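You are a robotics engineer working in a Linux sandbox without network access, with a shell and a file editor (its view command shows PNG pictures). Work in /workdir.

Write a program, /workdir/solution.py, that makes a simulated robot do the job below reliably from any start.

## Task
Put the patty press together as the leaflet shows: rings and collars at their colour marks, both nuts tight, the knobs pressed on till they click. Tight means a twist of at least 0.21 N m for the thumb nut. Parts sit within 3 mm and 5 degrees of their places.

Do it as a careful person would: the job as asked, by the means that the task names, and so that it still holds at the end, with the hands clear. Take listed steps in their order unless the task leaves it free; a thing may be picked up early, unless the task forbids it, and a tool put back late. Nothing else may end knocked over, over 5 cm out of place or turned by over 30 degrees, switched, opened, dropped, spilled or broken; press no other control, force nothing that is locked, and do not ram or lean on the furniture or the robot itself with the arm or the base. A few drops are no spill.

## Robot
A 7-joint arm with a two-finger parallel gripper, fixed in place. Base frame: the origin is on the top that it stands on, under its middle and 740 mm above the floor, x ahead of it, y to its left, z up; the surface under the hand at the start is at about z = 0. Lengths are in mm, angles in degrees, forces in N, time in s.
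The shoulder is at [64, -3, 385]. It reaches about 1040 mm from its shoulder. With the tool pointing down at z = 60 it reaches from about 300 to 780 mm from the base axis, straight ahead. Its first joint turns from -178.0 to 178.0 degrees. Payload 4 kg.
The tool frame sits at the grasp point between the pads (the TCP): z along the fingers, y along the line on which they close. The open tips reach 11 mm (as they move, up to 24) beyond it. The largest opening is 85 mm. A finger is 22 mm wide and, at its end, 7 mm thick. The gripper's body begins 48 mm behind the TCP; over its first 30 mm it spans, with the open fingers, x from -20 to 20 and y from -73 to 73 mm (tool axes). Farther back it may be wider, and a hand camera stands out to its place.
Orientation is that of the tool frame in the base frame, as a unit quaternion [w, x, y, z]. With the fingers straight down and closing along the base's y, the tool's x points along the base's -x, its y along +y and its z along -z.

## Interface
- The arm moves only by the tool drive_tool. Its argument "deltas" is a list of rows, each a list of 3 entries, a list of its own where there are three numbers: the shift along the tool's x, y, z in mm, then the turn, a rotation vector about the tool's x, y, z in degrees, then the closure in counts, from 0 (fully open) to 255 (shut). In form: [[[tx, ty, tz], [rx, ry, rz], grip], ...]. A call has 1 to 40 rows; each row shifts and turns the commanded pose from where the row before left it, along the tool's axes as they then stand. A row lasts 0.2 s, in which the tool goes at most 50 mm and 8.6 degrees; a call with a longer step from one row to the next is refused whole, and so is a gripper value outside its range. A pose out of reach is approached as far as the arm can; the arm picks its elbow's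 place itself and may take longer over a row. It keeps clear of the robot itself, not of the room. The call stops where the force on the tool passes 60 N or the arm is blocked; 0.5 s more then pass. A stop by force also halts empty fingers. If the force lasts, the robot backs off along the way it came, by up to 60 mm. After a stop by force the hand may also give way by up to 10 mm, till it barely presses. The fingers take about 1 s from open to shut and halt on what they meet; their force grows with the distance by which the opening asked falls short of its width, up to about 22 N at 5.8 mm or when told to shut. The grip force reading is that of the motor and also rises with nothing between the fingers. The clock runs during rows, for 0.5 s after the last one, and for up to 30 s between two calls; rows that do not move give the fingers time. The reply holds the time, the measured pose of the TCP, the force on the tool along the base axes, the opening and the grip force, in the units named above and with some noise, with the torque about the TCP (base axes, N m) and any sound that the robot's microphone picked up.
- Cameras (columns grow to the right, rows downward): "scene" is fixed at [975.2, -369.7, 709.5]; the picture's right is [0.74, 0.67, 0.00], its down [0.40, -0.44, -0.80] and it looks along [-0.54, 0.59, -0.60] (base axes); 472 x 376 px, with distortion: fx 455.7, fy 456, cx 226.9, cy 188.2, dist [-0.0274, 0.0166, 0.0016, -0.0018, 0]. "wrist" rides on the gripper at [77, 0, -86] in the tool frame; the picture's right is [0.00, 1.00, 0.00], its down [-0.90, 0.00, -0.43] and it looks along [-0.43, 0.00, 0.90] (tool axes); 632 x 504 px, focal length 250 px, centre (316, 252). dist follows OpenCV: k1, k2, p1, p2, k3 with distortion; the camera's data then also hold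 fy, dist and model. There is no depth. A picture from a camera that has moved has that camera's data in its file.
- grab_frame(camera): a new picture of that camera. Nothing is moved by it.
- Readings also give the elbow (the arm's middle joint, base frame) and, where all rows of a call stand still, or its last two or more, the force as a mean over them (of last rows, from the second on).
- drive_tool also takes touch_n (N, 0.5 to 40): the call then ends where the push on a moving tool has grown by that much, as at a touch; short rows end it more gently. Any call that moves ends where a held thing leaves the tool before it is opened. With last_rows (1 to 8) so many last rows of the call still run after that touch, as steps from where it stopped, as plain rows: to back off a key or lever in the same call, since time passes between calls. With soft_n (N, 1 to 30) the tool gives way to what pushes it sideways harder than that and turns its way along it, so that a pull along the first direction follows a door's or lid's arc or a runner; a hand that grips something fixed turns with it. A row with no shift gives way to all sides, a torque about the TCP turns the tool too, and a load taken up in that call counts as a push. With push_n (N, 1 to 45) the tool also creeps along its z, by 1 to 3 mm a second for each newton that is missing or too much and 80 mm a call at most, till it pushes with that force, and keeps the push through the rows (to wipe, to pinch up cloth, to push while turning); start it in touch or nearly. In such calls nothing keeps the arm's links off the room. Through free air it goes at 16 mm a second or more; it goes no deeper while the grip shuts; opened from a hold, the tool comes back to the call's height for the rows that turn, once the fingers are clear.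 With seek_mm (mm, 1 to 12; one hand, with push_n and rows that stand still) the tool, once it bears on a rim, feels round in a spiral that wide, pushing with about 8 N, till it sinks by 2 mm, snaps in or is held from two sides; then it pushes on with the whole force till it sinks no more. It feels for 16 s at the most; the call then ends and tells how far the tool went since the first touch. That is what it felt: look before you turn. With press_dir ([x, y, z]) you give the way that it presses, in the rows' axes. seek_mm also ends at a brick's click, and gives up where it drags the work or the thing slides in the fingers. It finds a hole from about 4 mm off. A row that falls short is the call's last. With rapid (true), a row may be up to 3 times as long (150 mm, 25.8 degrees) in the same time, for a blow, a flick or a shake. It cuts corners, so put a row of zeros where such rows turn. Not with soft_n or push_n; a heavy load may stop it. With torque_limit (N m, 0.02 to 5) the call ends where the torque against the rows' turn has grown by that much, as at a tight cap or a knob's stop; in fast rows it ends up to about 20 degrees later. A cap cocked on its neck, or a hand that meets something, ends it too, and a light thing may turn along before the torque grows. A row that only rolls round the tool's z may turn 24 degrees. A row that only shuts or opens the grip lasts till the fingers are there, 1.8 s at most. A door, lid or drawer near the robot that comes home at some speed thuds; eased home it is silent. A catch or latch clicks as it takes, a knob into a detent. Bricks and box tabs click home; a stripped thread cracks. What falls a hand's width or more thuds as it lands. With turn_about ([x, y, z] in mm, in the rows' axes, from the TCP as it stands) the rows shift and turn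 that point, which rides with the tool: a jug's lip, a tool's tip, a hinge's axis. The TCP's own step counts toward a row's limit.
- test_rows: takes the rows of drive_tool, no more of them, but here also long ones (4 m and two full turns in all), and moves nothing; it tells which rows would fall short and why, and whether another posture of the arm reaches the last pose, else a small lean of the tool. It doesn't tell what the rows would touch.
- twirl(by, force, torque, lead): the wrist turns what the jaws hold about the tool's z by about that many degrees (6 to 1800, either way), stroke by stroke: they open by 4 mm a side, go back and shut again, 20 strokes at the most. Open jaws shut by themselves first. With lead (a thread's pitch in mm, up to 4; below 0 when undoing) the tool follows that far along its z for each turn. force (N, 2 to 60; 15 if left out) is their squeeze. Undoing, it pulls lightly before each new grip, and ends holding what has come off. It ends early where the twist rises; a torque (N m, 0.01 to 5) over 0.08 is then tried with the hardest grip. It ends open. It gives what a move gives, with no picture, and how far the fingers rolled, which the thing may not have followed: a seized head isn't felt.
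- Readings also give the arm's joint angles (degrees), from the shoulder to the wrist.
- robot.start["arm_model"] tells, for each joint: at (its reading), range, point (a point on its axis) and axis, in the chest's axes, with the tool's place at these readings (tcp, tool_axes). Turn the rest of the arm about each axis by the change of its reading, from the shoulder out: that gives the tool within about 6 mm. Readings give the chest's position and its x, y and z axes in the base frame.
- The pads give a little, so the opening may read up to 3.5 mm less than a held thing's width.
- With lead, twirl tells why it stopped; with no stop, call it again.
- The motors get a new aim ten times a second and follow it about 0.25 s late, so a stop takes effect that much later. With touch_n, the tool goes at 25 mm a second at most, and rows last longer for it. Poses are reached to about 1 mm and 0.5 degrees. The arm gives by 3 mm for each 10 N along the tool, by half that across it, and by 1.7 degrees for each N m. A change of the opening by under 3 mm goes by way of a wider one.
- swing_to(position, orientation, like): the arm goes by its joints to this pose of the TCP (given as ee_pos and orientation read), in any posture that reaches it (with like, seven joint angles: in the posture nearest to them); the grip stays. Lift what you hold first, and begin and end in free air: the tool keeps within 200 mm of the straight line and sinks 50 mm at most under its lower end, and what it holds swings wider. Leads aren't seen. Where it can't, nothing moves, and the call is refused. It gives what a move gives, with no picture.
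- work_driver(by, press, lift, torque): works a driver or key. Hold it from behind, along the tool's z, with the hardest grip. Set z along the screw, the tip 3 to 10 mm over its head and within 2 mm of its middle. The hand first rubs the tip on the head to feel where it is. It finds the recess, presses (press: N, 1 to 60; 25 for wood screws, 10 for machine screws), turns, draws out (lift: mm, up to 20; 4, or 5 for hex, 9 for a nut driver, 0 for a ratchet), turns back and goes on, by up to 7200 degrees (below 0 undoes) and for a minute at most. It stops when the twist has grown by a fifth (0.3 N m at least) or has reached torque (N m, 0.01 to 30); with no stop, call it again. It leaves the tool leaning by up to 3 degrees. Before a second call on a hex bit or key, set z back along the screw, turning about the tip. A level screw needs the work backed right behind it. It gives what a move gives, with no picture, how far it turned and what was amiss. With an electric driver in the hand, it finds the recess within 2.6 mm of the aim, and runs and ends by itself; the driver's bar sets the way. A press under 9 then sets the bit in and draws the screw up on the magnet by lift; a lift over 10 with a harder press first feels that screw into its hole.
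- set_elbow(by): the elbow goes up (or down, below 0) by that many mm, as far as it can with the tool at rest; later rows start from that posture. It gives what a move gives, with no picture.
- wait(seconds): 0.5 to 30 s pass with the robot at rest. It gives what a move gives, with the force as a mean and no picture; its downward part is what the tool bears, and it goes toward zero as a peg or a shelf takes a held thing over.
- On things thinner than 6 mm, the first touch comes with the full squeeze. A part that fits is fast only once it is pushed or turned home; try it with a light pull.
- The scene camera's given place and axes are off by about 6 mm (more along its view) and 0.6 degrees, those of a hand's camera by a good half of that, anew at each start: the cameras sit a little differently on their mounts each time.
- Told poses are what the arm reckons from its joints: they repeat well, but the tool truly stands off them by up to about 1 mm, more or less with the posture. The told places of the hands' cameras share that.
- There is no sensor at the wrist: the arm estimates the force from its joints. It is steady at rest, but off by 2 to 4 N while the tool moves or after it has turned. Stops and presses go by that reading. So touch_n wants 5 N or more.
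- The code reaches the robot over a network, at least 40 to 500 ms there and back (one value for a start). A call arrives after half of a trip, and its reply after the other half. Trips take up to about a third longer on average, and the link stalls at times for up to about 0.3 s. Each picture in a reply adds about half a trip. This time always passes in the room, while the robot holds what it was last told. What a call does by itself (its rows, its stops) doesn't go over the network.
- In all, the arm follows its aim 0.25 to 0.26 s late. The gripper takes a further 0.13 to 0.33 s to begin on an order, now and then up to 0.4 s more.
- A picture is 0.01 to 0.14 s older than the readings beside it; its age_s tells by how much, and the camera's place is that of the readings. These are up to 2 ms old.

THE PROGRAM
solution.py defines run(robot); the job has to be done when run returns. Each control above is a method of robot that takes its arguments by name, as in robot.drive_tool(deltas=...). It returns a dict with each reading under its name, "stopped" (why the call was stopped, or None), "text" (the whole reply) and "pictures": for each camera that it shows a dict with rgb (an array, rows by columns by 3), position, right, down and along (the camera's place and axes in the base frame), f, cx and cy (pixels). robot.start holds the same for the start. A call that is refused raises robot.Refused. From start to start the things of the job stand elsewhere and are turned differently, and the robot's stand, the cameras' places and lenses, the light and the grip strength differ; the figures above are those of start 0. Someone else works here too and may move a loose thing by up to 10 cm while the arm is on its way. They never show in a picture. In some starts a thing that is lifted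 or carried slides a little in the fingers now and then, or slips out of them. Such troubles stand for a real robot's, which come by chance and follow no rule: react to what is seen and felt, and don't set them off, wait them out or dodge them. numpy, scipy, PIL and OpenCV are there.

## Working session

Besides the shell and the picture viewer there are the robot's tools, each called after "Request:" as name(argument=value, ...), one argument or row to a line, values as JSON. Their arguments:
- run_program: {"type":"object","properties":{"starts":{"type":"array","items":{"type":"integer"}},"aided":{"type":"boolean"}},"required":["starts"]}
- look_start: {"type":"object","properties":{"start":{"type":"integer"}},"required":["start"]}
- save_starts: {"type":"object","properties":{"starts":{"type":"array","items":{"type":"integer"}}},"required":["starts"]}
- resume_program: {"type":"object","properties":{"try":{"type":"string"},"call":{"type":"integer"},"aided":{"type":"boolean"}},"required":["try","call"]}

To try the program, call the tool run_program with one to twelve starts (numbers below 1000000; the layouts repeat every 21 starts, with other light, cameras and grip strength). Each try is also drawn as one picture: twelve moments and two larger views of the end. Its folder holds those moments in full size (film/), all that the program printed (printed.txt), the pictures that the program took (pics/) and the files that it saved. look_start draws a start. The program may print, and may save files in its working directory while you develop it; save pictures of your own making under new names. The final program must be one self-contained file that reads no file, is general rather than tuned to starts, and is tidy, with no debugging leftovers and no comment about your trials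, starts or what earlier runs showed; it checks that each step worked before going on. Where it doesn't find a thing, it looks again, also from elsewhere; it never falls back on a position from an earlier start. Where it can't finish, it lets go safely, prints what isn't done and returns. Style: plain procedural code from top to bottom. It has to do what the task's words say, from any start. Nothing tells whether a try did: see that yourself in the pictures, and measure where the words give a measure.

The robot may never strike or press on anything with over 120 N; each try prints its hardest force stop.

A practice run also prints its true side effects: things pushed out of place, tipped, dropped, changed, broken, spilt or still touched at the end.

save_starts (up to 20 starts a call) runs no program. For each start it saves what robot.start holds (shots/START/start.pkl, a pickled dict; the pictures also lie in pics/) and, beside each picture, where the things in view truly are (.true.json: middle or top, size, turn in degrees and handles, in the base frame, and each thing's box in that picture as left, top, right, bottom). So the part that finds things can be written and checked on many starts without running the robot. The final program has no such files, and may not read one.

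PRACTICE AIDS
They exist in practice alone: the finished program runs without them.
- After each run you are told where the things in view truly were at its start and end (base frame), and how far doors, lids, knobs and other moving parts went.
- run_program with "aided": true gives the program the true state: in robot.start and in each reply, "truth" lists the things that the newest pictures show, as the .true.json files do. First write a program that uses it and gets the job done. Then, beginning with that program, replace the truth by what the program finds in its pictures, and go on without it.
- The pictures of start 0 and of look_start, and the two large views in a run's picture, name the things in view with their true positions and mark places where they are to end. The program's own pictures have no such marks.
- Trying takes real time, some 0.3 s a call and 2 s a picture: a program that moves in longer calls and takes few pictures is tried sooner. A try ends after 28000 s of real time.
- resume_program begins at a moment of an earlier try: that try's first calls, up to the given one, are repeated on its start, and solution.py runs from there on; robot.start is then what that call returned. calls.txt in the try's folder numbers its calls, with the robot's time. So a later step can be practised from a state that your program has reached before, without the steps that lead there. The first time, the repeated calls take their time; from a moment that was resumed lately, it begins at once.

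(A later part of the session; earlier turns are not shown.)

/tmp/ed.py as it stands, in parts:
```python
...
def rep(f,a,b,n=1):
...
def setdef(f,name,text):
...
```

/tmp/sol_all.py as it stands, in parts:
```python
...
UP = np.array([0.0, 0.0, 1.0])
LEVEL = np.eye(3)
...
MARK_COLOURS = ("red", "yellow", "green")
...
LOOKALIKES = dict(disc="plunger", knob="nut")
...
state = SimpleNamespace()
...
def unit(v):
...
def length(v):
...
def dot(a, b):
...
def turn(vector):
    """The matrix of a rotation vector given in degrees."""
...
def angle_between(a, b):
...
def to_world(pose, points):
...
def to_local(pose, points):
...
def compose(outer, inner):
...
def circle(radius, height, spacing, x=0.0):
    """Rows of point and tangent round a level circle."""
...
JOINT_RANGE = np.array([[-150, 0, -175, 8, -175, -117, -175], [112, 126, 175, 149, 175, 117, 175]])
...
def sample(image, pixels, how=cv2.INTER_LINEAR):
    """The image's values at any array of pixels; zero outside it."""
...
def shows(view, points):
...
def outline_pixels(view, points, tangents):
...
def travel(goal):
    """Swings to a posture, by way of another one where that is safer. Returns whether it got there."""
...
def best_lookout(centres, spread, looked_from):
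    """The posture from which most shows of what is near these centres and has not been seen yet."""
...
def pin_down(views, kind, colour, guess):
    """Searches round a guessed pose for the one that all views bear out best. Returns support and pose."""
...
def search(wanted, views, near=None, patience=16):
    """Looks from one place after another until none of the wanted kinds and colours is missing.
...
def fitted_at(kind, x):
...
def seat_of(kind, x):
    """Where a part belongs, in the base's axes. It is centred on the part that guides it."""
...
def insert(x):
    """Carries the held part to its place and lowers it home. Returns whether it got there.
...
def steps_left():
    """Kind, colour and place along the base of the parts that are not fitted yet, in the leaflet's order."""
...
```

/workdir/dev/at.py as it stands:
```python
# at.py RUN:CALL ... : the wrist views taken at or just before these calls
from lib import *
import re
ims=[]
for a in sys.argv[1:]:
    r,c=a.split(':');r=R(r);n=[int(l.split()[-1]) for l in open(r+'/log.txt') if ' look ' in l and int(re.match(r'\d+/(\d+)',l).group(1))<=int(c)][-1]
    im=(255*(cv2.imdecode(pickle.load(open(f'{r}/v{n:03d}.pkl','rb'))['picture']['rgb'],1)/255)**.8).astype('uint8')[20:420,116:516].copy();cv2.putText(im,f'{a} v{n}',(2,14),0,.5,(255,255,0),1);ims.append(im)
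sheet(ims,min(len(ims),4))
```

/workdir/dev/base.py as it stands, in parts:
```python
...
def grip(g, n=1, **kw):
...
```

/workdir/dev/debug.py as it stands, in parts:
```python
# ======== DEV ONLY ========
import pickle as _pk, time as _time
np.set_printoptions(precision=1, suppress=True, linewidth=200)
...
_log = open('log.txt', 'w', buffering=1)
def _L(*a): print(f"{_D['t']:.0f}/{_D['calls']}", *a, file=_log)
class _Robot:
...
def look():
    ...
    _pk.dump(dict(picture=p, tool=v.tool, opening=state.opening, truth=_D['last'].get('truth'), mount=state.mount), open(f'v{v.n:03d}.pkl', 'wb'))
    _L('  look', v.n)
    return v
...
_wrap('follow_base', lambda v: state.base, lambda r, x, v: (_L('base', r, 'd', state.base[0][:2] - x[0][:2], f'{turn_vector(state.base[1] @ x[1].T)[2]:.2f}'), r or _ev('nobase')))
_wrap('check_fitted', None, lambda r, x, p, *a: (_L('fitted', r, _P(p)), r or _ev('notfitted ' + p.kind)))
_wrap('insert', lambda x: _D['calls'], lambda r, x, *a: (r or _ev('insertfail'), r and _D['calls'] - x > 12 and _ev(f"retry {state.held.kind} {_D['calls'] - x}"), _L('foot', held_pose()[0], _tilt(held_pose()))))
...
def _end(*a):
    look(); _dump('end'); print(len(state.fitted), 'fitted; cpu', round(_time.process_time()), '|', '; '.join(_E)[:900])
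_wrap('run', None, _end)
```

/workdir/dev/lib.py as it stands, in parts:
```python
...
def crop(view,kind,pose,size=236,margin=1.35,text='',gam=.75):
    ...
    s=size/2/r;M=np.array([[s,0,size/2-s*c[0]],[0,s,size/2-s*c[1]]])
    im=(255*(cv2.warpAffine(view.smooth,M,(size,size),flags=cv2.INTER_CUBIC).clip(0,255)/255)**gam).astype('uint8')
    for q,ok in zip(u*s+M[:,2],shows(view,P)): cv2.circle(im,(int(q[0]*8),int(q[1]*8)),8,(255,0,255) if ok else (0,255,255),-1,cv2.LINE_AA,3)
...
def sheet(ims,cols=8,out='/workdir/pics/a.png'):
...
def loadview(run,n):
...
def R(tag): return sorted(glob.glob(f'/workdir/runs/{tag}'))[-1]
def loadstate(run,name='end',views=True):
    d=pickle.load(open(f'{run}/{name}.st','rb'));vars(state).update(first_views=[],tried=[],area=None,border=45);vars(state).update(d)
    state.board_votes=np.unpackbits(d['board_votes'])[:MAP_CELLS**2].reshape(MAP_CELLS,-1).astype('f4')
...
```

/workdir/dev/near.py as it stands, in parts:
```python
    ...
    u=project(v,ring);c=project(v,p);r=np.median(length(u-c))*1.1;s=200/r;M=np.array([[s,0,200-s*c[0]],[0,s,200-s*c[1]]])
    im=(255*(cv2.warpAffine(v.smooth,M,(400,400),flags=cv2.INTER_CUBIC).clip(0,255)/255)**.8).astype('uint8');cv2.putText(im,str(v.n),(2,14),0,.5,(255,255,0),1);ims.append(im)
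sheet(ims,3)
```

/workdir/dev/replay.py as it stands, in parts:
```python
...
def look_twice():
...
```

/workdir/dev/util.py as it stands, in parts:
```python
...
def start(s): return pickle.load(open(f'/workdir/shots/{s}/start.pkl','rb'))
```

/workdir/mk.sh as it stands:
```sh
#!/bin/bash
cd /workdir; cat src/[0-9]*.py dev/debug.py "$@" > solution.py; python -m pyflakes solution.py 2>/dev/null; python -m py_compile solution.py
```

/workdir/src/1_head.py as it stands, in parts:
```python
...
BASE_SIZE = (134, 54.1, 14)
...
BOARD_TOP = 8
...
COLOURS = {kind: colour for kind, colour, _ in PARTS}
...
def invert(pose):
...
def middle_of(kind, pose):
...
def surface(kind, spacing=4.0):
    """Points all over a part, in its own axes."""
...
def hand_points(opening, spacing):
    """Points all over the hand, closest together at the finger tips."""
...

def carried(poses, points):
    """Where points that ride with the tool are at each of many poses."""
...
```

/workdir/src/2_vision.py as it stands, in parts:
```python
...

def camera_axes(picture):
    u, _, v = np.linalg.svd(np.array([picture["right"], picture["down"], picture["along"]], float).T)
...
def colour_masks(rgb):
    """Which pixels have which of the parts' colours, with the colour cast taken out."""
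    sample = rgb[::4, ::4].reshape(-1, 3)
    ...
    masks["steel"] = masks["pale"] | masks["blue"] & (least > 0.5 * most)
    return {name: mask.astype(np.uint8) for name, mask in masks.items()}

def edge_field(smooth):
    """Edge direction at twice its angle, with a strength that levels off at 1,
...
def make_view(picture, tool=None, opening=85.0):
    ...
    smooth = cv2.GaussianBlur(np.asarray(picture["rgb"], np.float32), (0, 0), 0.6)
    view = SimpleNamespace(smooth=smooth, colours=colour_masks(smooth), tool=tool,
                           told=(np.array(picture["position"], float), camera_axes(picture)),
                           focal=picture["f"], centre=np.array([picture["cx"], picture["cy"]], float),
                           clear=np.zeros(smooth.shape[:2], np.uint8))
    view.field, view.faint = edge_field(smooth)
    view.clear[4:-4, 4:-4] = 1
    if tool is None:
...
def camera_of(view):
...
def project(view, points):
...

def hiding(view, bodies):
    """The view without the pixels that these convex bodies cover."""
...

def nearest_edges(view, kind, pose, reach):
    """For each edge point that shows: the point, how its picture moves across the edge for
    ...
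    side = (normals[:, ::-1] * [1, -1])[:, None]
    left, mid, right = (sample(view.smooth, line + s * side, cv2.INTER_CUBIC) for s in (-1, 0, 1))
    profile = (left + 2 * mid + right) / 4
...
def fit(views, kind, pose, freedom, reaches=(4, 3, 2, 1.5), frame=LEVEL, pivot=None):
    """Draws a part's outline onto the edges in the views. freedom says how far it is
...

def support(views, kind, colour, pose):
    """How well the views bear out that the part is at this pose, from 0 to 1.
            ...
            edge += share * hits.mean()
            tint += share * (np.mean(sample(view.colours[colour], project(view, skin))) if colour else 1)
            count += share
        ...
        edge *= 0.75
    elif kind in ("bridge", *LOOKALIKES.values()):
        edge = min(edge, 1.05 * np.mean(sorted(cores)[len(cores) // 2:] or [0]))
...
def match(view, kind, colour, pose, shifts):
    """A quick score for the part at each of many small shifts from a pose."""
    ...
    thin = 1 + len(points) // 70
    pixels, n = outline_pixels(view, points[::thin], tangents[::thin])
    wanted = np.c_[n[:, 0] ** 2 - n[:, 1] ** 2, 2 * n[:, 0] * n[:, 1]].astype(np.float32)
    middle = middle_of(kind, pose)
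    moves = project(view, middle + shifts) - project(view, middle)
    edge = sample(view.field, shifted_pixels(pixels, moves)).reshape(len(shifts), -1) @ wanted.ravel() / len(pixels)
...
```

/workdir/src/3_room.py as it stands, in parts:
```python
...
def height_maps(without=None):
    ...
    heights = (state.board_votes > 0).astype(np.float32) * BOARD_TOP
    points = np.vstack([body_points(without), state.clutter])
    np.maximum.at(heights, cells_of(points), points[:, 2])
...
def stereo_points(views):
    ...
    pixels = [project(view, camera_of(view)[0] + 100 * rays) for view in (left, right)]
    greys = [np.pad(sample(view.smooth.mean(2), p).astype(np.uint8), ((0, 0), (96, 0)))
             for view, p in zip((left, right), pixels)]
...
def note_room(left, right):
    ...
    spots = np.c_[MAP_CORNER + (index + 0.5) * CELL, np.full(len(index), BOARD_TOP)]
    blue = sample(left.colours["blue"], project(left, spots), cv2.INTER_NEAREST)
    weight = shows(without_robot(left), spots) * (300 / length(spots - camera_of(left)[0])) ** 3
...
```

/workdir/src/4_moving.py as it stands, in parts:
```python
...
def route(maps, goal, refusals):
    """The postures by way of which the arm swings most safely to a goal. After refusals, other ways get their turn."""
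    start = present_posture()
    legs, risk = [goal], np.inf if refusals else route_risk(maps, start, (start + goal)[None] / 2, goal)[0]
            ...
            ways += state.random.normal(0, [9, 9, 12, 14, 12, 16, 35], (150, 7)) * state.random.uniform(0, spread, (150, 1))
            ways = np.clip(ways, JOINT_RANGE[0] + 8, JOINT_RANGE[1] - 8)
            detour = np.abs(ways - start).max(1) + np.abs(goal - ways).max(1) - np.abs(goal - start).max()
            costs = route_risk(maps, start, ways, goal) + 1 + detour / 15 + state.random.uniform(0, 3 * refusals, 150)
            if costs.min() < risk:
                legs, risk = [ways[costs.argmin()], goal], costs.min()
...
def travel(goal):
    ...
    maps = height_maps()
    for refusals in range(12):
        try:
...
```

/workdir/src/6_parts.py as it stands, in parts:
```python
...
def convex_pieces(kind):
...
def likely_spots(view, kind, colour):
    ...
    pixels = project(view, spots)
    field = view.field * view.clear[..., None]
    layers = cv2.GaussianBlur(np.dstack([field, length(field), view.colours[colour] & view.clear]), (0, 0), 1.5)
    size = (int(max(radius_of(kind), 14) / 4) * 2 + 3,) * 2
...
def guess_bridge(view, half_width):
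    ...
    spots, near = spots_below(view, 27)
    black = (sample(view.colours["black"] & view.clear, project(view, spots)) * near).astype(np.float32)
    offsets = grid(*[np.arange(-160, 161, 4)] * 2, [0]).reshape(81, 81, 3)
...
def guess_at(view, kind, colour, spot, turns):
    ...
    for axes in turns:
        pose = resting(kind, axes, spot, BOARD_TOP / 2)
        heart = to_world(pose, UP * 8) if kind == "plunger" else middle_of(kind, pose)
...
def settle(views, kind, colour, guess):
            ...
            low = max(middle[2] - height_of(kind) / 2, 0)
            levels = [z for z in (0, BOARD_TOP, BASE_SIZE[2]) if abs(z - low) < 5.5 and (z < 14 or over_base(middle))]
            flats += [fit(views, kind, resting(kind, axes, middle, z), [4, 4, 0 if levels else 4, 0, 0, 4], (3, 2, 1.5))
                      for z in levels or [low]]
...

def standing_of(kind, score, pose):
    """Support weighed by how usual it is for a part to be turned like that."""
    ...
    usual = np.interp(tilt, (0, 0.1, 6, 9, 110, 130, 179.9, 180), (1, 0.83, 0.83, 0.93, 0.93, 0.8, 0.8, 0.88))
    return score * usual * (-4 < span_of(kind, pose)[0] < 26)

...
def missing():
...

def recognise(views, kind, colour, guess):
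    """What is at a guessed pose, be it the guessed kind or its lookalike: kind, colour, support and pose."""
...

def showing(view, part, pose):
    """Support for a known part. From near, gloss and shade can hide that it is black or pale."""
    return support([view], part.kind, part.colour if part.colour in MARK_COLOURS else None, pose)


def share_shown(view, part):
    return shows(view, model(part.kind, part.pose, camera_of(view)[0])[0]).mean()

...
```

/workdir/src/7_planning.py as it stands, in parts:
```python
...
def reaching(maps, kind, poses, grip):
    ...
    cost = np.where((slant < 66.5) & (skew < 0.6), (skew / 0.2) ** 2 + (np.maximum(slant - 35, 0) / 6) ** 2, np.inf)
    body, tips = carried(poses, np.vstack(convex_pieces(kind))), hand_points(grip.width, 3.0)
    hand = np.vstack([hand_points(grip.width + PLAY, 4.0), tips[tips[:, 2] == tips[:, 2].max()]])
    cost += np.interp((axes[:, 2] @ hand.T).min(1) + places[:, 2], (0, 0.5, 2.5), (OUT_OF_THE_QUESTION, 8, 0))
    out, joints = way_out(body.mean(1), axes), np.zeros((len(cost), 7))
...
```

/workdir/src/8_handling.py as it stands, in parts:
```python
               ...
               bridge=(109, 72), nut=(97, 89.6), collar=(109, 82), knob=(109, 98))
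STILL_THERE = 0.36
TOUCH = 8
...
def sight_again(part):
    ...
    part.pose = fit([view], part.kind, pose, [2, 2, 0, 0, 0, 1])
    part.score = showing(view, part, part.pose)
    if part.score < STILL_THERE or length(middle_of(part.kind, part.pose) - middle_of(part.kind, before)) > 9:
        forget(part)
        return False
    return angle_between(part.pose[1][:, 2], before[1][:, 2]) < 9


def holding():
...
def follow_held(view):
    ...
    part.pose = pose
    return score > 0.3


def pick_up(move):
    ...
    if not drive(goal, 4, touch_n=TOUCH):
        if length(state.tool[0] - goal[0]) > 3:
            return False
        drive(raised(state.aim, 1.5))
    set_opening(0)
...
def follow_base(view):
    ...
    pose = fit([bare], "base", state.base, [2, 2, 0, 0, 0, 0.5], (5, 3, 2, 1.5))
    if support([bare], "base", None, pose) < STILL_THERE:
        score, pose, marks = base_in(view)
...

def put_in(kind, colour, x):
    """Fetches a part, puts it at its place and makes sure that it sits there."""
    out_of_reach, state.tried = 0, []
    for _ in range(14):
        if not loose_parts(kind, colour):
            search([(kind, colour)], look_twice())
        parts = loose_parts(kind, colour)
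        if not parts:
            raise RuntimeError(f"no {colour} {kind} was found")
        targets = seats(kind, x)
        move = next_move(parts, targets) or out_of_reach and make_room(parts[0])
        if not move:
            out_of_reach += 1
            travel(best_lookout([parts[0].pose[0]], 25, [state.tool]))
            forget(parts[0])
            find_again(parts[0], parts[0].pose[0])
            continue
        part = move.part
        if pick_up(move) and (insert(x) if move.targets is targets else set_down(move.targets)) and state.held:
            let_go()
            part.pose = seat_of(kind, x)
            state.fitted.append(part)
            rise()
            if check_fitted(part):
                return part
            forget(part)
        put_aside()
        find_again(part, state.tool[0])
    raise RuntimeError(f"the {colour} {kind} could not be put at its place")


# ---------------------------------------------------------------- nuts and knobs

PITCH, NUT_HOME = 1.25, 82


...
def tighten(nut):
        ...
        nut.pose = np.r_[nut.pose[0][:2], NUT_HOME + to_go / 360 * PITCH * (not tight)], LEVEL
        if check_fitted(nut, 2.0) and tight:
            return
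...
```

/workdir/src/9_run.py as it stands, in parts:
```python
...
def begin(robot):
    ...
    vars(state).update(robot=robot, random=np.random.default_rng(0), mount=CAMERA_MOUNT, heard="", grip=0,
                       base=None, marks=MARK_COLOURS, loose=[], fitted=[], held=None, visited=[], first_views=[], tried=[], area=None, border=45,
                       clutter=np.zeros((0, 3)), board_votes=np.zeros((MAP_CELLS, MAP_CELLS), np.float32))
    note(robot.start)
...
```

```bash
cd /workdir/dev; cat > t23.py <<'E'
from lib import *
import re
def grooves(view,pose):
    rows=np.vstack([circle(r,10.5,1.5) for r in np.arange(8,19,.5)]);P=to_world(pose,rows[:,:3]);k=shows(view,P)
    px,n=outline_pixels(view,P,rows[:,3:]@pose[1].T);w=np.c_[n[:,0]**2-n[:,1]**2,2*n[:,0]*n[:,1]]
    return (dot(sample(view.field,px),w)*k).mean()
for r in sorted(glob.glob('/workdir/runs/0[12][801]_start1??')):
    sts=sorted(int(f.split('/c')[-1][:-3]) for f in glob.glob(r+'/c*.st'));loadstate(r,f'c{sts[0]}',False);o=[];prev=[]
    for l in open(r+'/log.txt'):
        if ' look ' in l: n=int(l.split()[-1])
        if ' pick ' in l: prev=[]
        if 'sight True disc' in l and len(o)<6:
            c=np.array(re.search(r'\[(.*?)\]',l).group(1).split(),float);p=min(state.loose,key=lambda p:length(p.pose[0]-c));pose=(c,p.pose[1] if length(p.pose[0]-c)<5 else LEVEL)
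            v=loadview(r,n);prev.insert(0,v)
            o.append(f'{100*grooves(v,pose):.0f}/{100*pin_down(prev,"plunger","steel",pose)[0]:.0f}')
    print(r[-12:],*o)
E
python t23.py
```

```text
018_start105 46/18 15/23 51/20 32/25 31/22 23/20
018_start106 37/24 36/30 39/35 29/26 35/35 24/35
018_start108 29/20 35/24 30/21 24/23 30/20 11/15
018_start109 22/13 27/24 20/13 23/20 5/23 24/17
018_start110 36/19 28/24 35/18 17/15 39/19 16/20
018_start111 35/16 12/16 36/17 14/21 -4/23 -1/29
018_start112 26/22 28/16 27/19 22/24 38/18 37/18
018_start113 31/23 18/25 34/15 18/17 9/15 17/15
018_start114 37/25 26/31 29/16 27/24 12/51 14/25
018_start116 36/27 30/32 34/25 23/22 33/38 24/33
018_start117 25/7 25/22 23/23 7/34 12/25 21/22
018_start123 28/25 23/17 25/16 34/23 30/14 13/23
020_start114 36/26 23/25 36/22 24/27 14/56 -0/18
020_start117 39/16 15/17 39/37 26/43 16/53 13/50
020_start118 36/17 33/23 36/25 27/23 38/22 16/26
020_start124 27/23 22/55 30/62 16/22 38/23 14/21
021_start105 32/38 21/38 34/19 9/26 37/18 17/22
021_start107 32/18 35/12 35/18 35/17 -2/43 -5/58
021_start111 40/19 13/20 37/57 14/26 12/20 13/12
021_start115 32/20 21/26 34/13 30/42 47/25 19/26
021_start120 46/20 19/20 30/27 15/38 40/39 16/41
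021_start121 29/17 14/19 24/21 24/24 36/17 19/16
021_start122 37/19 26/46 36/24 24/26 37/63 24/39
021_start125 42/20 19/18 43/25 18/23 44/16 17/23
021_start129 35/22 27/23 39/19 35/22 44/23 19/24
021_start130 29/21 22/21 38/23 19/25 32/19 30/20
021_start137 16/17 11/22 24/15 10/13 11/12 23/23
021_start144 27/14 26/20 31/15 20/19 27/15 23/25
```

```bash
cd /workdir/dev; cat > /tmp/e.py <<'E'
import sys;sys.path.insert(0,'/workdir/dev')
from ed import *
f='2_vision.py'
rep(f,'''def camera_axes(picture):''','''TINTS = ("red", "yellow", "green", "blue", "black", "pale", "steel")

# Views keep their images as whole numbers, in these fractions of a unit.
STEP = np.float32(0.01)


def camera_axes(picture):''')
rep(f,'''    """Which pixels have which of the parts' colours, with the colour cast taken out."""''','''    """Which pixels have which tints, a bit for each, with the colour cast taken out."""''')
rep(f,'''    return {name: mask.astype(np.uint8) for name, mask in masks.items()}''','''    return sum(masks[name].astype(np.uint8) << bit for bit, name in enumerate(TINTS))''')
rep(f,'''    view = SimpleNamespace(smooth=smooth, colours=colour_masks(smooth), tool=tool,
                           told=(np.array(picture["position"], float), camera_axes(picture)),
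                           focal=picture["f"], centre=np.array([picture["cx"], picture["cy"]], float),
                           clear=np.zeros(smooth.shape[:2], np.uint8))
    view.field, view.faint = edge_field(smooth)
''','''    field, faint = edge_field(smooth)
    view = SimpleNamespace(smooth=np.round(smooth / STEP).astype(np.int16), field=np.round(field / STEP).astype(np.int16),
                           faint=faint, colours=colour_masks(smooth), clear=np.zeros(smooth.shape[:2], np.uint8),
                           tool=tool, told=(np.array(picture["position"], float), camera_axes(picture)),
                           focal=picture["f"], centre=np.array([picture["cx"], picture["cy"]], float))
''')
rep(f,'''def hiding(view, bodies):''','''def tinted(view, colour):
    """The pixels that show this colour."""
    return cv2.min(view.colours & (1 << TINTS.index(colour)), view.clear)


def hiding(view, bodies):''')
rep(f,'''(sample(view.smooth, line + s * side, cv2.INTER_CUBIC) for''','''(sample(view.smooth, line + s * side, cv2.INTER_CUBIC) * STEP for''')
rep(f,'sample(view.colours[colour], project(view, skin))','sample(tinted(view, colour), project(view, skin))')
rep(f,'''2 * n[:, 0] * n[:, 1]].astype(np.float32)''','''2 * n[:, 0] * n[:, 1]].astype(np.float32) * STEP''')
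rep(f,'view.colours[colour] & view.clear','tinted(view, colour)')
rep('3_room.py','sample(view.smooth.mean(2), p)','sample(view.smooth.mean(2) * STEP, p)')
rep('3_room.py','left.colours["blue"]','tinted(left, "blue")')
rep('5_finding.py','view.colours[colour] & view.clear','tinted(view, colour)')
f='6_parts.py'
rep(f,'view.colours[colour] & view.clear','tinted(view, colour)')
rep(f,'view.colours["black"] & view.clear','tinted(view, "black")')
rep(f,'field = view.field * view.clear[..., None]','field = view.field * STEP * view.clear[..., None]')
# cores
f='2_vision.py'
rep(f,'def support(views, kind, colour, pose):','def support(views, kind, colour, pose, outline_only=False):')
rep(f,'''    elif kind in ("bridge", *LOOKALIKES.values()):''','''    elif kind in ("bridge", *LOOKALIKES.values()) and not outline_only:''')
setdef('6_parts.py','showing','''
def showing(view, part, pose):
    """Support for a known part. From near, gloss and shade can hide that it is black or pale,
    and the holes of a fitted bridge are filled."""
    colour = part.colour if part.colour in MARK_COLOURS else None
    return support([view], part.kind, colour, pose, part is fitted_at("bridge", 0))
''')
rep('4_moving.py','''            ways = np.clip(ways, JOINT_RANGE[0] + 8, JOINT_RANGE[1] - 8)
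''','''            ways = np.clip(ways, JOINT_RANGE[0] + 8, JOINT_RANGE[1] - 8)
            if refusals % 3 and start[5] * np.sign(goal[5]) < 3:
                ways[:, 5] = 4 * np.sign(goal[5])
''')
rep('4_moving.py','''    """The postures by way of which the arm swings most safely to a goal. After refusals, other ways get their turn."""''','''    """The postures by way of which the arm swings most safely to a goal.
    After refusals, other ways get their turn, and a wrist that has to bend over to its other side is first stretched."""''')
rep('4_moving.py','for refusals in range(12):','for refusals in range(24):')
E
python /tmp/e.py; sed -i 's/cv2.warpAffine(view.smooth,/cv2.warpAffine(view.smooth*STEP,/' lib.py; sed -i 's/cv2.warpAffine(v.smooth,/cv2.warpAffine(v.smooth*STEP,/' near.py; grep -n 'colours\|\.smooth\|\.field' ../src/*.py | cut -c1-110
cat > t24.py <<'E'
from lib import *
import re,collections
S=collections.defaultdict(list)
NEXT=dict(disc=['disc','ring'],ring=['ring','plunger'],plunger=['plunger','sleeve'],sleeve=['bridge'],bridge=['nut','collar'],nut=['collar'],collar=['collar','knob'],knob=['knob'])
for r in sorted(glob.glob('/workdir/runs/02[01]_start1??')):
    L=[(int(re.match(r'\d+/(\d+)',l).group(1)),int(l.split()[-1])) for l in open(r+'/log.txt') if ' look ' in l]
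    for st in sorted(int(f.split('/c')[-1][:-3]) for f in glob.glob(r+'/c*.st'))[1:]:
        loadstate(r,f'c{st}',False);v=loadview(r,[n for c,n in L if c<=st][-1]);last=state.fitted[-1];x=last.pose[0][0]
        S[last.kind,'there'].append(showing(v,last,compose(state.base,last.pose)))
        for kind in NEXT[last.kind]:
            c=[s for s in steps_left() if s[0]==kind]
            if not c: continue
            _,col,xx=min(c,key=lambda s:abs(s[2]-x));p=SimpleNamespace(kind=kind,colour=col,pose=seat_of(kind,xx));state.fitted.append(p)
            pose=fit([v],kind,compose(state.base,p.pose),[1.5,1.5,0,0,0,0]);S[kind,'absent'].append(showing(v,p,pose));state.fitted.pop()
for k in sorted(S): print(k,len(S[k]),np.percentile(S[k],[0,5,50,95,100]))
E
python t24.py
```

```text
../src/2_vision.py:48:                           faint=faint, colours=colour_masks(smooth), clear=np.zeros(smo
../src/2_vision.py:91:    return cv2.min(view.colours & (1 << TINTS.index(colour)), view.clear)
../src/2_vision.py:125:    left, mid, right = (sample(view.smooth, line + s * side, cv2.INTER_CUBIC) * STEP fo
../src/2_vision.py:208:    edge = sample(view.field, shifted_pixels(pixels, moves)).reshape(len(shifts), -1) @
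../src/3_room.py:88:    greys = [np.pad(sample(view.smooth.mean(2) * STEP, p).astype(np.uint8), ((0, 0), (96, 
../src/5_finding.py:4:    """The likeliest base in a view, from its row of marks: support, pose and the marks'
../src/6_parts.py:70:    field = view.field * STEP * view.clear[..., None]
../src/6_parts.py:211:            inner, outer = (sample(view.smooth, project(view, points)).mean() for points
../src/6_parts.py:306:    """Looks from one place after another until none of the wanted kinds and colours is 
('bridge', 'absent') 30 [0.11 0.12 0.17 0.31 0.34]
('bridge', 'there') 13 [0.54 0.55 0.57 0.61 0.61]
('collar', 'absent') 91 [0. 0. 0. 0. 0.]
('collar', 'there') 39 [0.51 0.52 0.61 0.66 0.67]
('disc', 'absent') 32 [0.01 0.01 0.06 0.15 0.18]
('disc', 'there') 48 [0.51 0.54 0.73 0.81 0.85]
('knob', 'absent') 65 [0.   0.07 0.16 0.21 0.24]
('knob', 'there') 26 [0.5  0.52 0.57 0.65 0.65]
('nut', 'absent') 13 [0.   0.   0.08 0.24 0.27]
('nut', 'there') 52 [0.53 0.54 0.62 0.67 0.68]
('plunger', 'absent') 78 [0.   0.   0.1  0.26 0.55]
('plunger', 'there') 45 [0.47 0.55 0.62 0.71 0.73]
('ring', 'absent') 80 [0.   0.   0.   0.02 0.03]
('ring', 'there') 48 [0.44 0.53 0.68 0.75 0.76]
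('sleeve', 'absent') 45 [0.   0.   0.13 0.23 0.28]
('sleeve', 'there') 30 [0.51 0.54 0.61 0.67 0.68]
```

```bash
cd /workdir/dev; cat > t19.py <<'E'
from lib import *
r=R('021_start121');loadstate(r,'c157',False);V=[loadview(r,n) for n in (66,68,69,70,71,77)]
p=compose(state.base,seat_of('plunger',-68));ims=[crop(v,'plunger',p,300) for v in V[:4]]
q=fit(V,'plunger',p,[2,2,2,3,3,0],(6,4,3,2,1.5));print(to_local(state.base,q[0]),angle_between(q[1][:,2],UP),support(V,'plunger',None,q),p[0],q[0],fit(V,'base',state.base,[2,2,0,0,0,1])[0],state.base[0])
print([t for t in V[0].truth if 'plunger' in t['name'] or 'base' in t['name'] or 'red mould' in t['name']])
sheet(ims,4)
E
python t19.py
```

```text
[-69.38  -2.99  26.38] 0.5313107349754194 0.5692257948800127 [152.72 376.84  25.  ] [150.8  374.03  26.38] [220.38 374.32   0.  ] [220.24 374.63   0.  ]
[{'name': 'press base', 'centre': [220.0, 374.0, 49.0], 'size': [270.0, 110.0, 97.0], 'yaw': -2.0, 'tilt': 0, 'foot_top_z': [0.0, 97.0]}, {'name': 'red mould ring', 'centre': [151.0, 375.0, 30.0], 'size': [56.0, 56.0, 32.0], 'yaw': -83.0, 'tilt': 0, 'foot_top_z': [14.0, 46.0]}, {'name': 'press plunger', 'centre': [-211.0, 446.0, 47.0], 'size': [46.0, 46.0, 84.0], 'yaw': -42.0, 'tilt': 20, 'foot_top_z': [-4.0, 97.0]}, {'name': 'press plunger', 'centre': [-249.0, 263.0, 42.0], 'size': [46.0, 46.0, 84.0], 'yaw': -77.0, 'tilt': 0, 'foot_top_z': [0.0, 84.0]}, {'name': 'press plunger', 'centre': [151.0, 374.0, 67.0], 'size': [46.0, 46.0, 84.0], 'yaw': -91.0, 'tilt': 0, 'foot_top_z': [25.0, 109.0]}]
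```

View /workdir/pics/a.png

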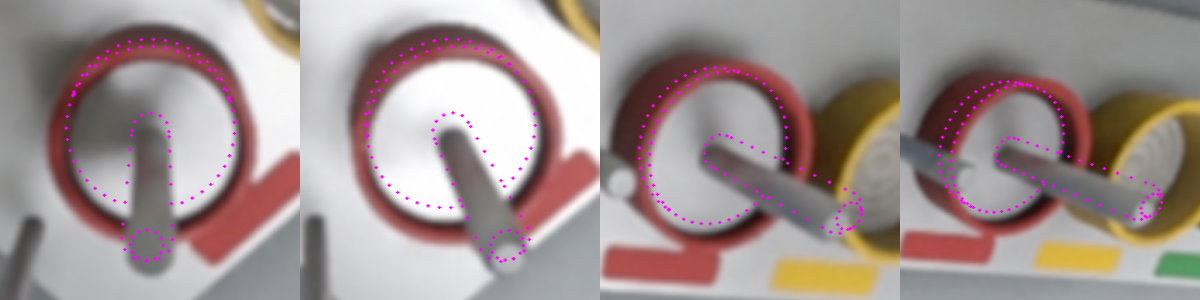

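```bash
cd /workdir; for r in runs/0{18,20,21}_*; do echo -n "${r#runs/} "; grep -h 'fitted .* plunger' $r/log.txt | sed -E 's/.*\[ *([-0-9.]+) +([-0-9.]+).*/\1 \2/' | awk '{x=$1; x-=68*int((x+(x>0?34:-34))/68); printf "(%.1f %.1f)", x,$2}'; awk '/== PUT/{k=$4} /sank|snapped|it felt|gave up|drag/{printf " seek:%s",k} END{print ""}' $r/log.txt; done
```

```text
018_start105 (0.9 -0.1)(-0.3 0.7)
018_start106 (0.8 -2.0)(1.8 -0.1)(2.1 -0.0) seek:bridge
018_start108 (1.5 -0.1)(1.3 0.2)(1.8 -0.0) seek:nut
018_start109 (0.4 -1.5)(-0.5 0.1)(0.3 -1.0)
018_start110 (-0.7 -0.2)(-0.7 0.2)(-0.5 1.3)
018_start111 
018_start112 (-0.2 0.5)(-1.2 -0.1)(0.4 0.4)
018_start113 (-0.6 -0.9)(0.1 0.8)(-0.1 0.6) seek:nut
018_start114 
018_start116 (-0.2 0.2)(1.3 0.1)(0.5 2.7) seek:bridge seek:nut
018_start117 (0.4 -1.0)(-1.6 -0.1)
018_start123 (-0.4 -0.2)(-0.7 0.7)(1.1 -1.5)
020_start114 (0.4 1.5)(1.2 0.3)(0.5 0.9) seek:bridge
020_start117 (-0.6 -1.1)(-1.0 -1.1)(-1.0 -0.8) seek:bridge
020_start118 (1.7 -0.3)(-0.9 -0.6)(-0.8 0.9)
020_start124 (0.8 -0.1)(0.1 0.1)(-0.3 -1.4)
021_start105 (0.5 -1.1)(0.0 -0.9)(0.8 0.1) seek:disc
021_start107 (-1.4 -0.5)(-0.4 0.4)(1.3 0.2) seek:bridge
021_start111 (-0.8 -0.1)(-1.5 0.1)(-1.1 0.8)
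021_start115 (-0.5 -1.4)(0.5 0.3)(1.4 -0.0) seek:bridge
021_start120 (-1.0 0.9)(0.6 1.0)(0.5 -1.3) seek:bridge
021_start121 (-2.3 -2.8)
021_start122 (0.8 -0.7)(0.1 -0.8)(1.8 2.8)
021_start125 (0.6 0.3)(-0.2 1.1)(0.8 0.0) seek:bridge
021_start129 (1.7 1.2)(2.5 0.7)(2.2 -0.2) seek:bridge
021_start130 (0.7 0.1)(-0.4 -1.9)(-0.1 -0.8) seek:nut
021_start137 (-0.5 -0.7)(-0.9 0.2)(-1.8 2.2)
021_start144 (-1.0 2.7)(-0.7 2.0)(1.8 -0.0) seek:bridge
```

```bash
cd /workdir/dev; cat > /tmp/e.py <<'E'
import sys;sys.path.insert(0,'/workdir/dev')
from ed import *
f='2_vision.py'
rep(f,'''def nearest_edges(''','''def doubled(normals):
    """Directions at twice their angle, to be held against a view's edge field."""
    x, y = normals.T
    return np.c_[x * x - y * y, 2 * x * y].astype(np.float32) * STEP


def nearest_edges(''')
rep(f,'''    pixels, n = outline_pixels(view, points[::thin], tangents[::thin])
    wanted = np.c_[n[:, 0] ** 2 - n[:, 1] ** 2, 2 * n[:, 0] * n[:, 1]].astype(np.float32) * STEP
    middle = middle_of(kind, pose)
''','''    pixels, normals = outline_pixels(view, points[::thin], tangents[::thin])
    wanted, middle = doubled(normals), middle_of(kind, pose)
''')
f='6_parts.py'
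rep(f,'''def recognise(''','''def lacks_grooves(views, pose):
    """Whether near views show the top of what seems a disc, but no grooves in it."""
    rows = np.vstack([circle(r, 10.5, 1.5) for r in np.arange(8, 19, 0.5)])
    points, tangents = to_world(pose, rows[:, :3]), rows[:, 3:] @ pose[1].T
    scores = []
    for view in views:
        if length(camera_of(view)[0] - pose[0]) < 290 and shows(view, points).mean() > 0.7:
            pixels, normals = outline_pixels(view, points, tangents)
            scores.append(dot(sample(view.field, pixels), doubled(normals)).mean())
    return max(scores, default=1) < 0.05


def recognise(''')
setdef(f,'over_base','''
def over_base(points):
    """Whether any of the points is over the base."""
    return (np.abs(to_local(state.base, points)) < BASE_SIZE)[..., :2].all(-1).any()
''')
rep(f,'''            levels = [z for z in (0, BOARD_TOP, BASE_SIZE[2]) if abs(z - low) < 5.5 and (z < 14 or over_base(middle))]
''','''            levels = [z for z in levels_at(middle) if abs(z - low) < 5.5]
''')
rep(f,'''def standing_of(''','''def levels_at(place):
    """The heights at which a part may rest at a place."""
    return [BASE_SIZE[2]] if over_base(place) else [0, BOARD_TOP]


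def standing_of(''')
rep(f,'''    return score * usual * (-4 < span_of(kind, pose)[0] < 26)''','''    lowest = min(to_world(pose, np.vstack(convex_pieces(kind))), key=lambda point: point[2])
    return score * usual * (levels_at(lowest)[0] - 5 < lowest[2] < 26)''')
rep('3_room.py','points = np.vstack([body_points(without), state.clutter])','points = np.vstack([body_points(without), state.clutter] + state.bumps[-2:])')
f='8_handling.py'
rep(f,'''    part.score = showing(view, part, part.pose)
    if part.score < STILL_THERE or''','''    part.score = showing(view, part, part.pose)
    if part.kind == "disc" and lacks_grooves(part.views, pose):
        score, pose = pin_down(part.views, "plunger", COLOURS["plunger"], pose)
        if score > 0.35:
            part.kind, part.colour, part.pose = "plunger", COLOURS["plunger"], pose
            return False
    if part.score < STILL_THERE or''')
rep(f,'STILL_THERE = 0.36','STILL_THERE = 0.3')
rep(f,'"base", None, pose) < STILL_THERE:','"base", None, pose) < 0.36:')
rep(f,'''    return score > 0.3
''','''    return score > STILL_THERE
''')
rep(f,'''        if length(state.tool[0] - goal[0]) > 3:
            return False''','''        if length(state.tool[0] - goal[0]) > 3:
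            state.bumps.append(to_world(state.tool, finger_tips(grip.width + PLAY)))
            return False''')
rep('1_head.py','''def carried(''','''def finger_tips(opening):
    points = hand_points(opening, 3.0)
    return points[points[:, 2] == points[:, 2].max()]


def carried(''')
rep('7_planning.py','''    body, tips = carried(poses, np.vstack(convex_pieces(kind))), hand_points(grip.width, 3.0)
    hand = np.vstack([hand_points(grip.width + PLAY, 4.0), tips[tips[:, 2] == tips[:, 2].max()]])
''','''    body = carried(poses, np.vstack(convex_pieces(kind)))
    hand = np.vstack([hand_points(grip.width + PLAY, 4.0), finger_tips(grip.width)])
''')
setdef(f,'check_fitted','''
def check_fitted(part):
    """Looks whether a part sits at its place on the base, and if so measures it."""
    view = look()
    follow_base(view)
    before = compose(state.base, part.pose)
    pose = fit([view], part.kind, before, [1.5, 1.5, 0, 0, 0, 0])
    part.score = showing(view, part, pose)
    if part.score < 0.4 or length(pose[0] - before[0]) > 4.5:
        return False
    part.pose = compose(invert(state.base), pose)
    return True


def sits(part, expected):
    """Whether a part sits at its place on the base. Where a view tells the unexpected, more are taken."""
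    looked_from = []
    while check_fitted(part) != expected:
        looked_from.append(state.tool)
        if len(looked_from) == (4 if expected else 2):
            return not expected
        travel(best_lookout([to_world(state.base, part.pose[0])], 10, looked_from))
    return expected
''')
setdef(f,'put_in','''
def put_in(kind, colour, x):
    """Fetches a part, puts it at its place and makes sure that it sits there. One that lies on the base goes first."""
    out_of_reach, state.tried, state.bumps = 0, [], []
    for _ in range(14):
        if not loose_parts(kind, colour):
            search([(kind, colour)], look_twice())
        parts = loose_parts(kind, colour)
        parts = [part for part in parts if over_base(to_world(part.pose, surface(kind)))] or parts
        if not parts:
            raise RuntimeError(f"no {colour} {kind} was found")
        targets = seats(kind, x)
        move = next_move(parts, targets) or out_of_reach and make_room(parts[0])
        if not move:
            out_of_reach, state.bumps = out_of_reach + 1, []
            travel(best_lookout([parts[0].pose[0]], 25, [state.tool]))
            forget(parts[0])
            find_again(parts[0], parts[0].pose[0])
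            continue
        home = pick_up(move) and move.targets is targets and insert(x)
        if home:
            let_go()
        elif holding() and move.targets is not targets:
            set_down(move.targets)
        put_aside()
        place = state.tool[0]
        if home or over_base(place) and (kind, colour) in missing():
            part = SimpleNamespace(kind=kind, colour=colour, pose=seat_of(kind, x))
            state.fitted.append(part)
            if sits(part, home):
                return part
            forget(part)
        find_again(move.part, place)
    raise RuntimeError(f"the {colour} {kind} could not be put at its place")
''')
rep(f,'if check_fitted(nut, 2.0) and tight:','if sits(nut, True) and tight:')
rep('9_run.py','''                       base=None, marks=MARK_COLOURS, loose=[], fitted=[], held=None, visited=[], first_views=[], tried=[], area=None, border=45,
''','''                       base=None, marks=MARK_COLOURS, loose=[], fitted=[], held=None, tried=[], bumps=[],
                       first_views=[], visited=[], area=None, border=45,
''')
E
python /tmp/e.py
python - <<'E'
s=open('/workdir/dev/debug.py').read()
s=s.replace("import pickle as _pk, time as _time","import pickle as _pk, time as _time, resource as _rs, faulthandler as _fh")
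s=s.replace("def _L(*a)","_fh.enable(_log); _RSS = lambda: _rs.getrusage(0).ru_maxrss // 1024\ndef _L(*a)")
s=s.replace("_L('  look', v.n)","_L('  look', f'rss{_RSS()}', v.n)").replace("round(_time.process_time()), '|'","round(_time.process_time()), 'rss', _RSS(), '|'")
open('/workdir/dev/debug.py','w').write(s)
E
cat > t19.py <<'E'
from lib import *
import lib,re
for tag,st,lo,hi in (('021_start107','c94',94,104),('018_start111','c49',65,75)):
    r=R(tag);sts=sorted(int(f.split('/c')[-1][:-3]) for f in glob.glob(r+'/c*.st'));loadstate(r,f'c{max(s for s in sts if s<=lo+2)}');state.bumps=[]
    p=loose_parts('disc','pale')[0]
    if '111' in tag: p.pose=(np.array([-281.3,214.9,0]),LEVEL);p.views=[loadview(r,n) for n in (24,25)]
    for l in open(r+'/log.txt'):
        c=int(re.match(r'\d+/(\d+)',l).group(1))
        if ' look ' in l: n=int(l.split()[-1])
        if lo<=c<=hi and 'sight' in l:
            lib.look=lambda:loadview(r,n);print(sight_again(p),p.kind,p.pose[0],p.pose[1][2,2],lacks_grooves(p.views,p.pose),pin_down(p.views,'plunger','steel',p.pose)[0])
E
python t19.py; sed -i 's/update(first_views=\[\],/update(bumps=[],first_views=[],/' lib.py; python replay.py 021_start105 46 disc p
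```

```text
False plunger [231.22 367.67   8.67] 0.941538193422404 True 0.3506465386308153
True plunger [230.79 366.79  10.3 ] 0.9405659805213759 True 0.43185636861284443
False disc [-281.39  215.76   11.  ] -0.9999999999999896 False 0.299339394698123
True disc [-281.54  215.34   11.  ] -0.9999999999999828 False 0.33202112467722283
missing [('disc', 'pale')] views [20, 21, 22, 23, 24, 25, 26, 27, 28, 29, 30, 31]
ran out
[2] 2s [('disc', 'pale')]
rss 309
```

```bash
cd /workdir/dev; cat > /tmp/e.py <<'E'
import sys;sys.path.insert(0,'/workdir/dev')
from ed import *
rep('6_parts.py','resting(kind, axes, spot, BOARD_TOP / 2)','resting(kind, axes, spot, np.mean(levels_at(spot)))')
f='8_handling.py'
rep(f,'''    if part.kind == "disc" and lacks_grooves(part.views, pose):
        score, pose = pin_down(part.views, "plunger", COLOURS["plunger"], pose)
        if score > 0.35:
            part.kind, part.colour, part.pose = "plunger", COLOURS["plunger"], pose
''','''    if part.kind == "disc" and ("plunger", "steel") in missing() and lacks_grooves(part.views, pose):
        score, pose = pin_down(part.views, "plunger", "steel", pose)
        if score > STILL_THERE:
            part.kind, part.colour, part.pose = "plunger", "steel", pose
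''')
E
python /tmp/e.py; python replay.py 021_start105 46 disc p; cd ..; ./mk.sh
cd dev; (OMP_NUM_THREADS=1 nohup python t8.py 0 1 2 3 4 5 6 7 8 9 10 11 12 13 14 15 16 17 18 19 20 > /tmp/t8.txt 2>&1 &)
```

```text
missing [('disc', 'pale')] views [20, 21, 22, 23, 24, 25, 26, 27, 28, 29, 30, 31]
ran out
[2] 2s [('disc', 'pale')]
rss 309
```

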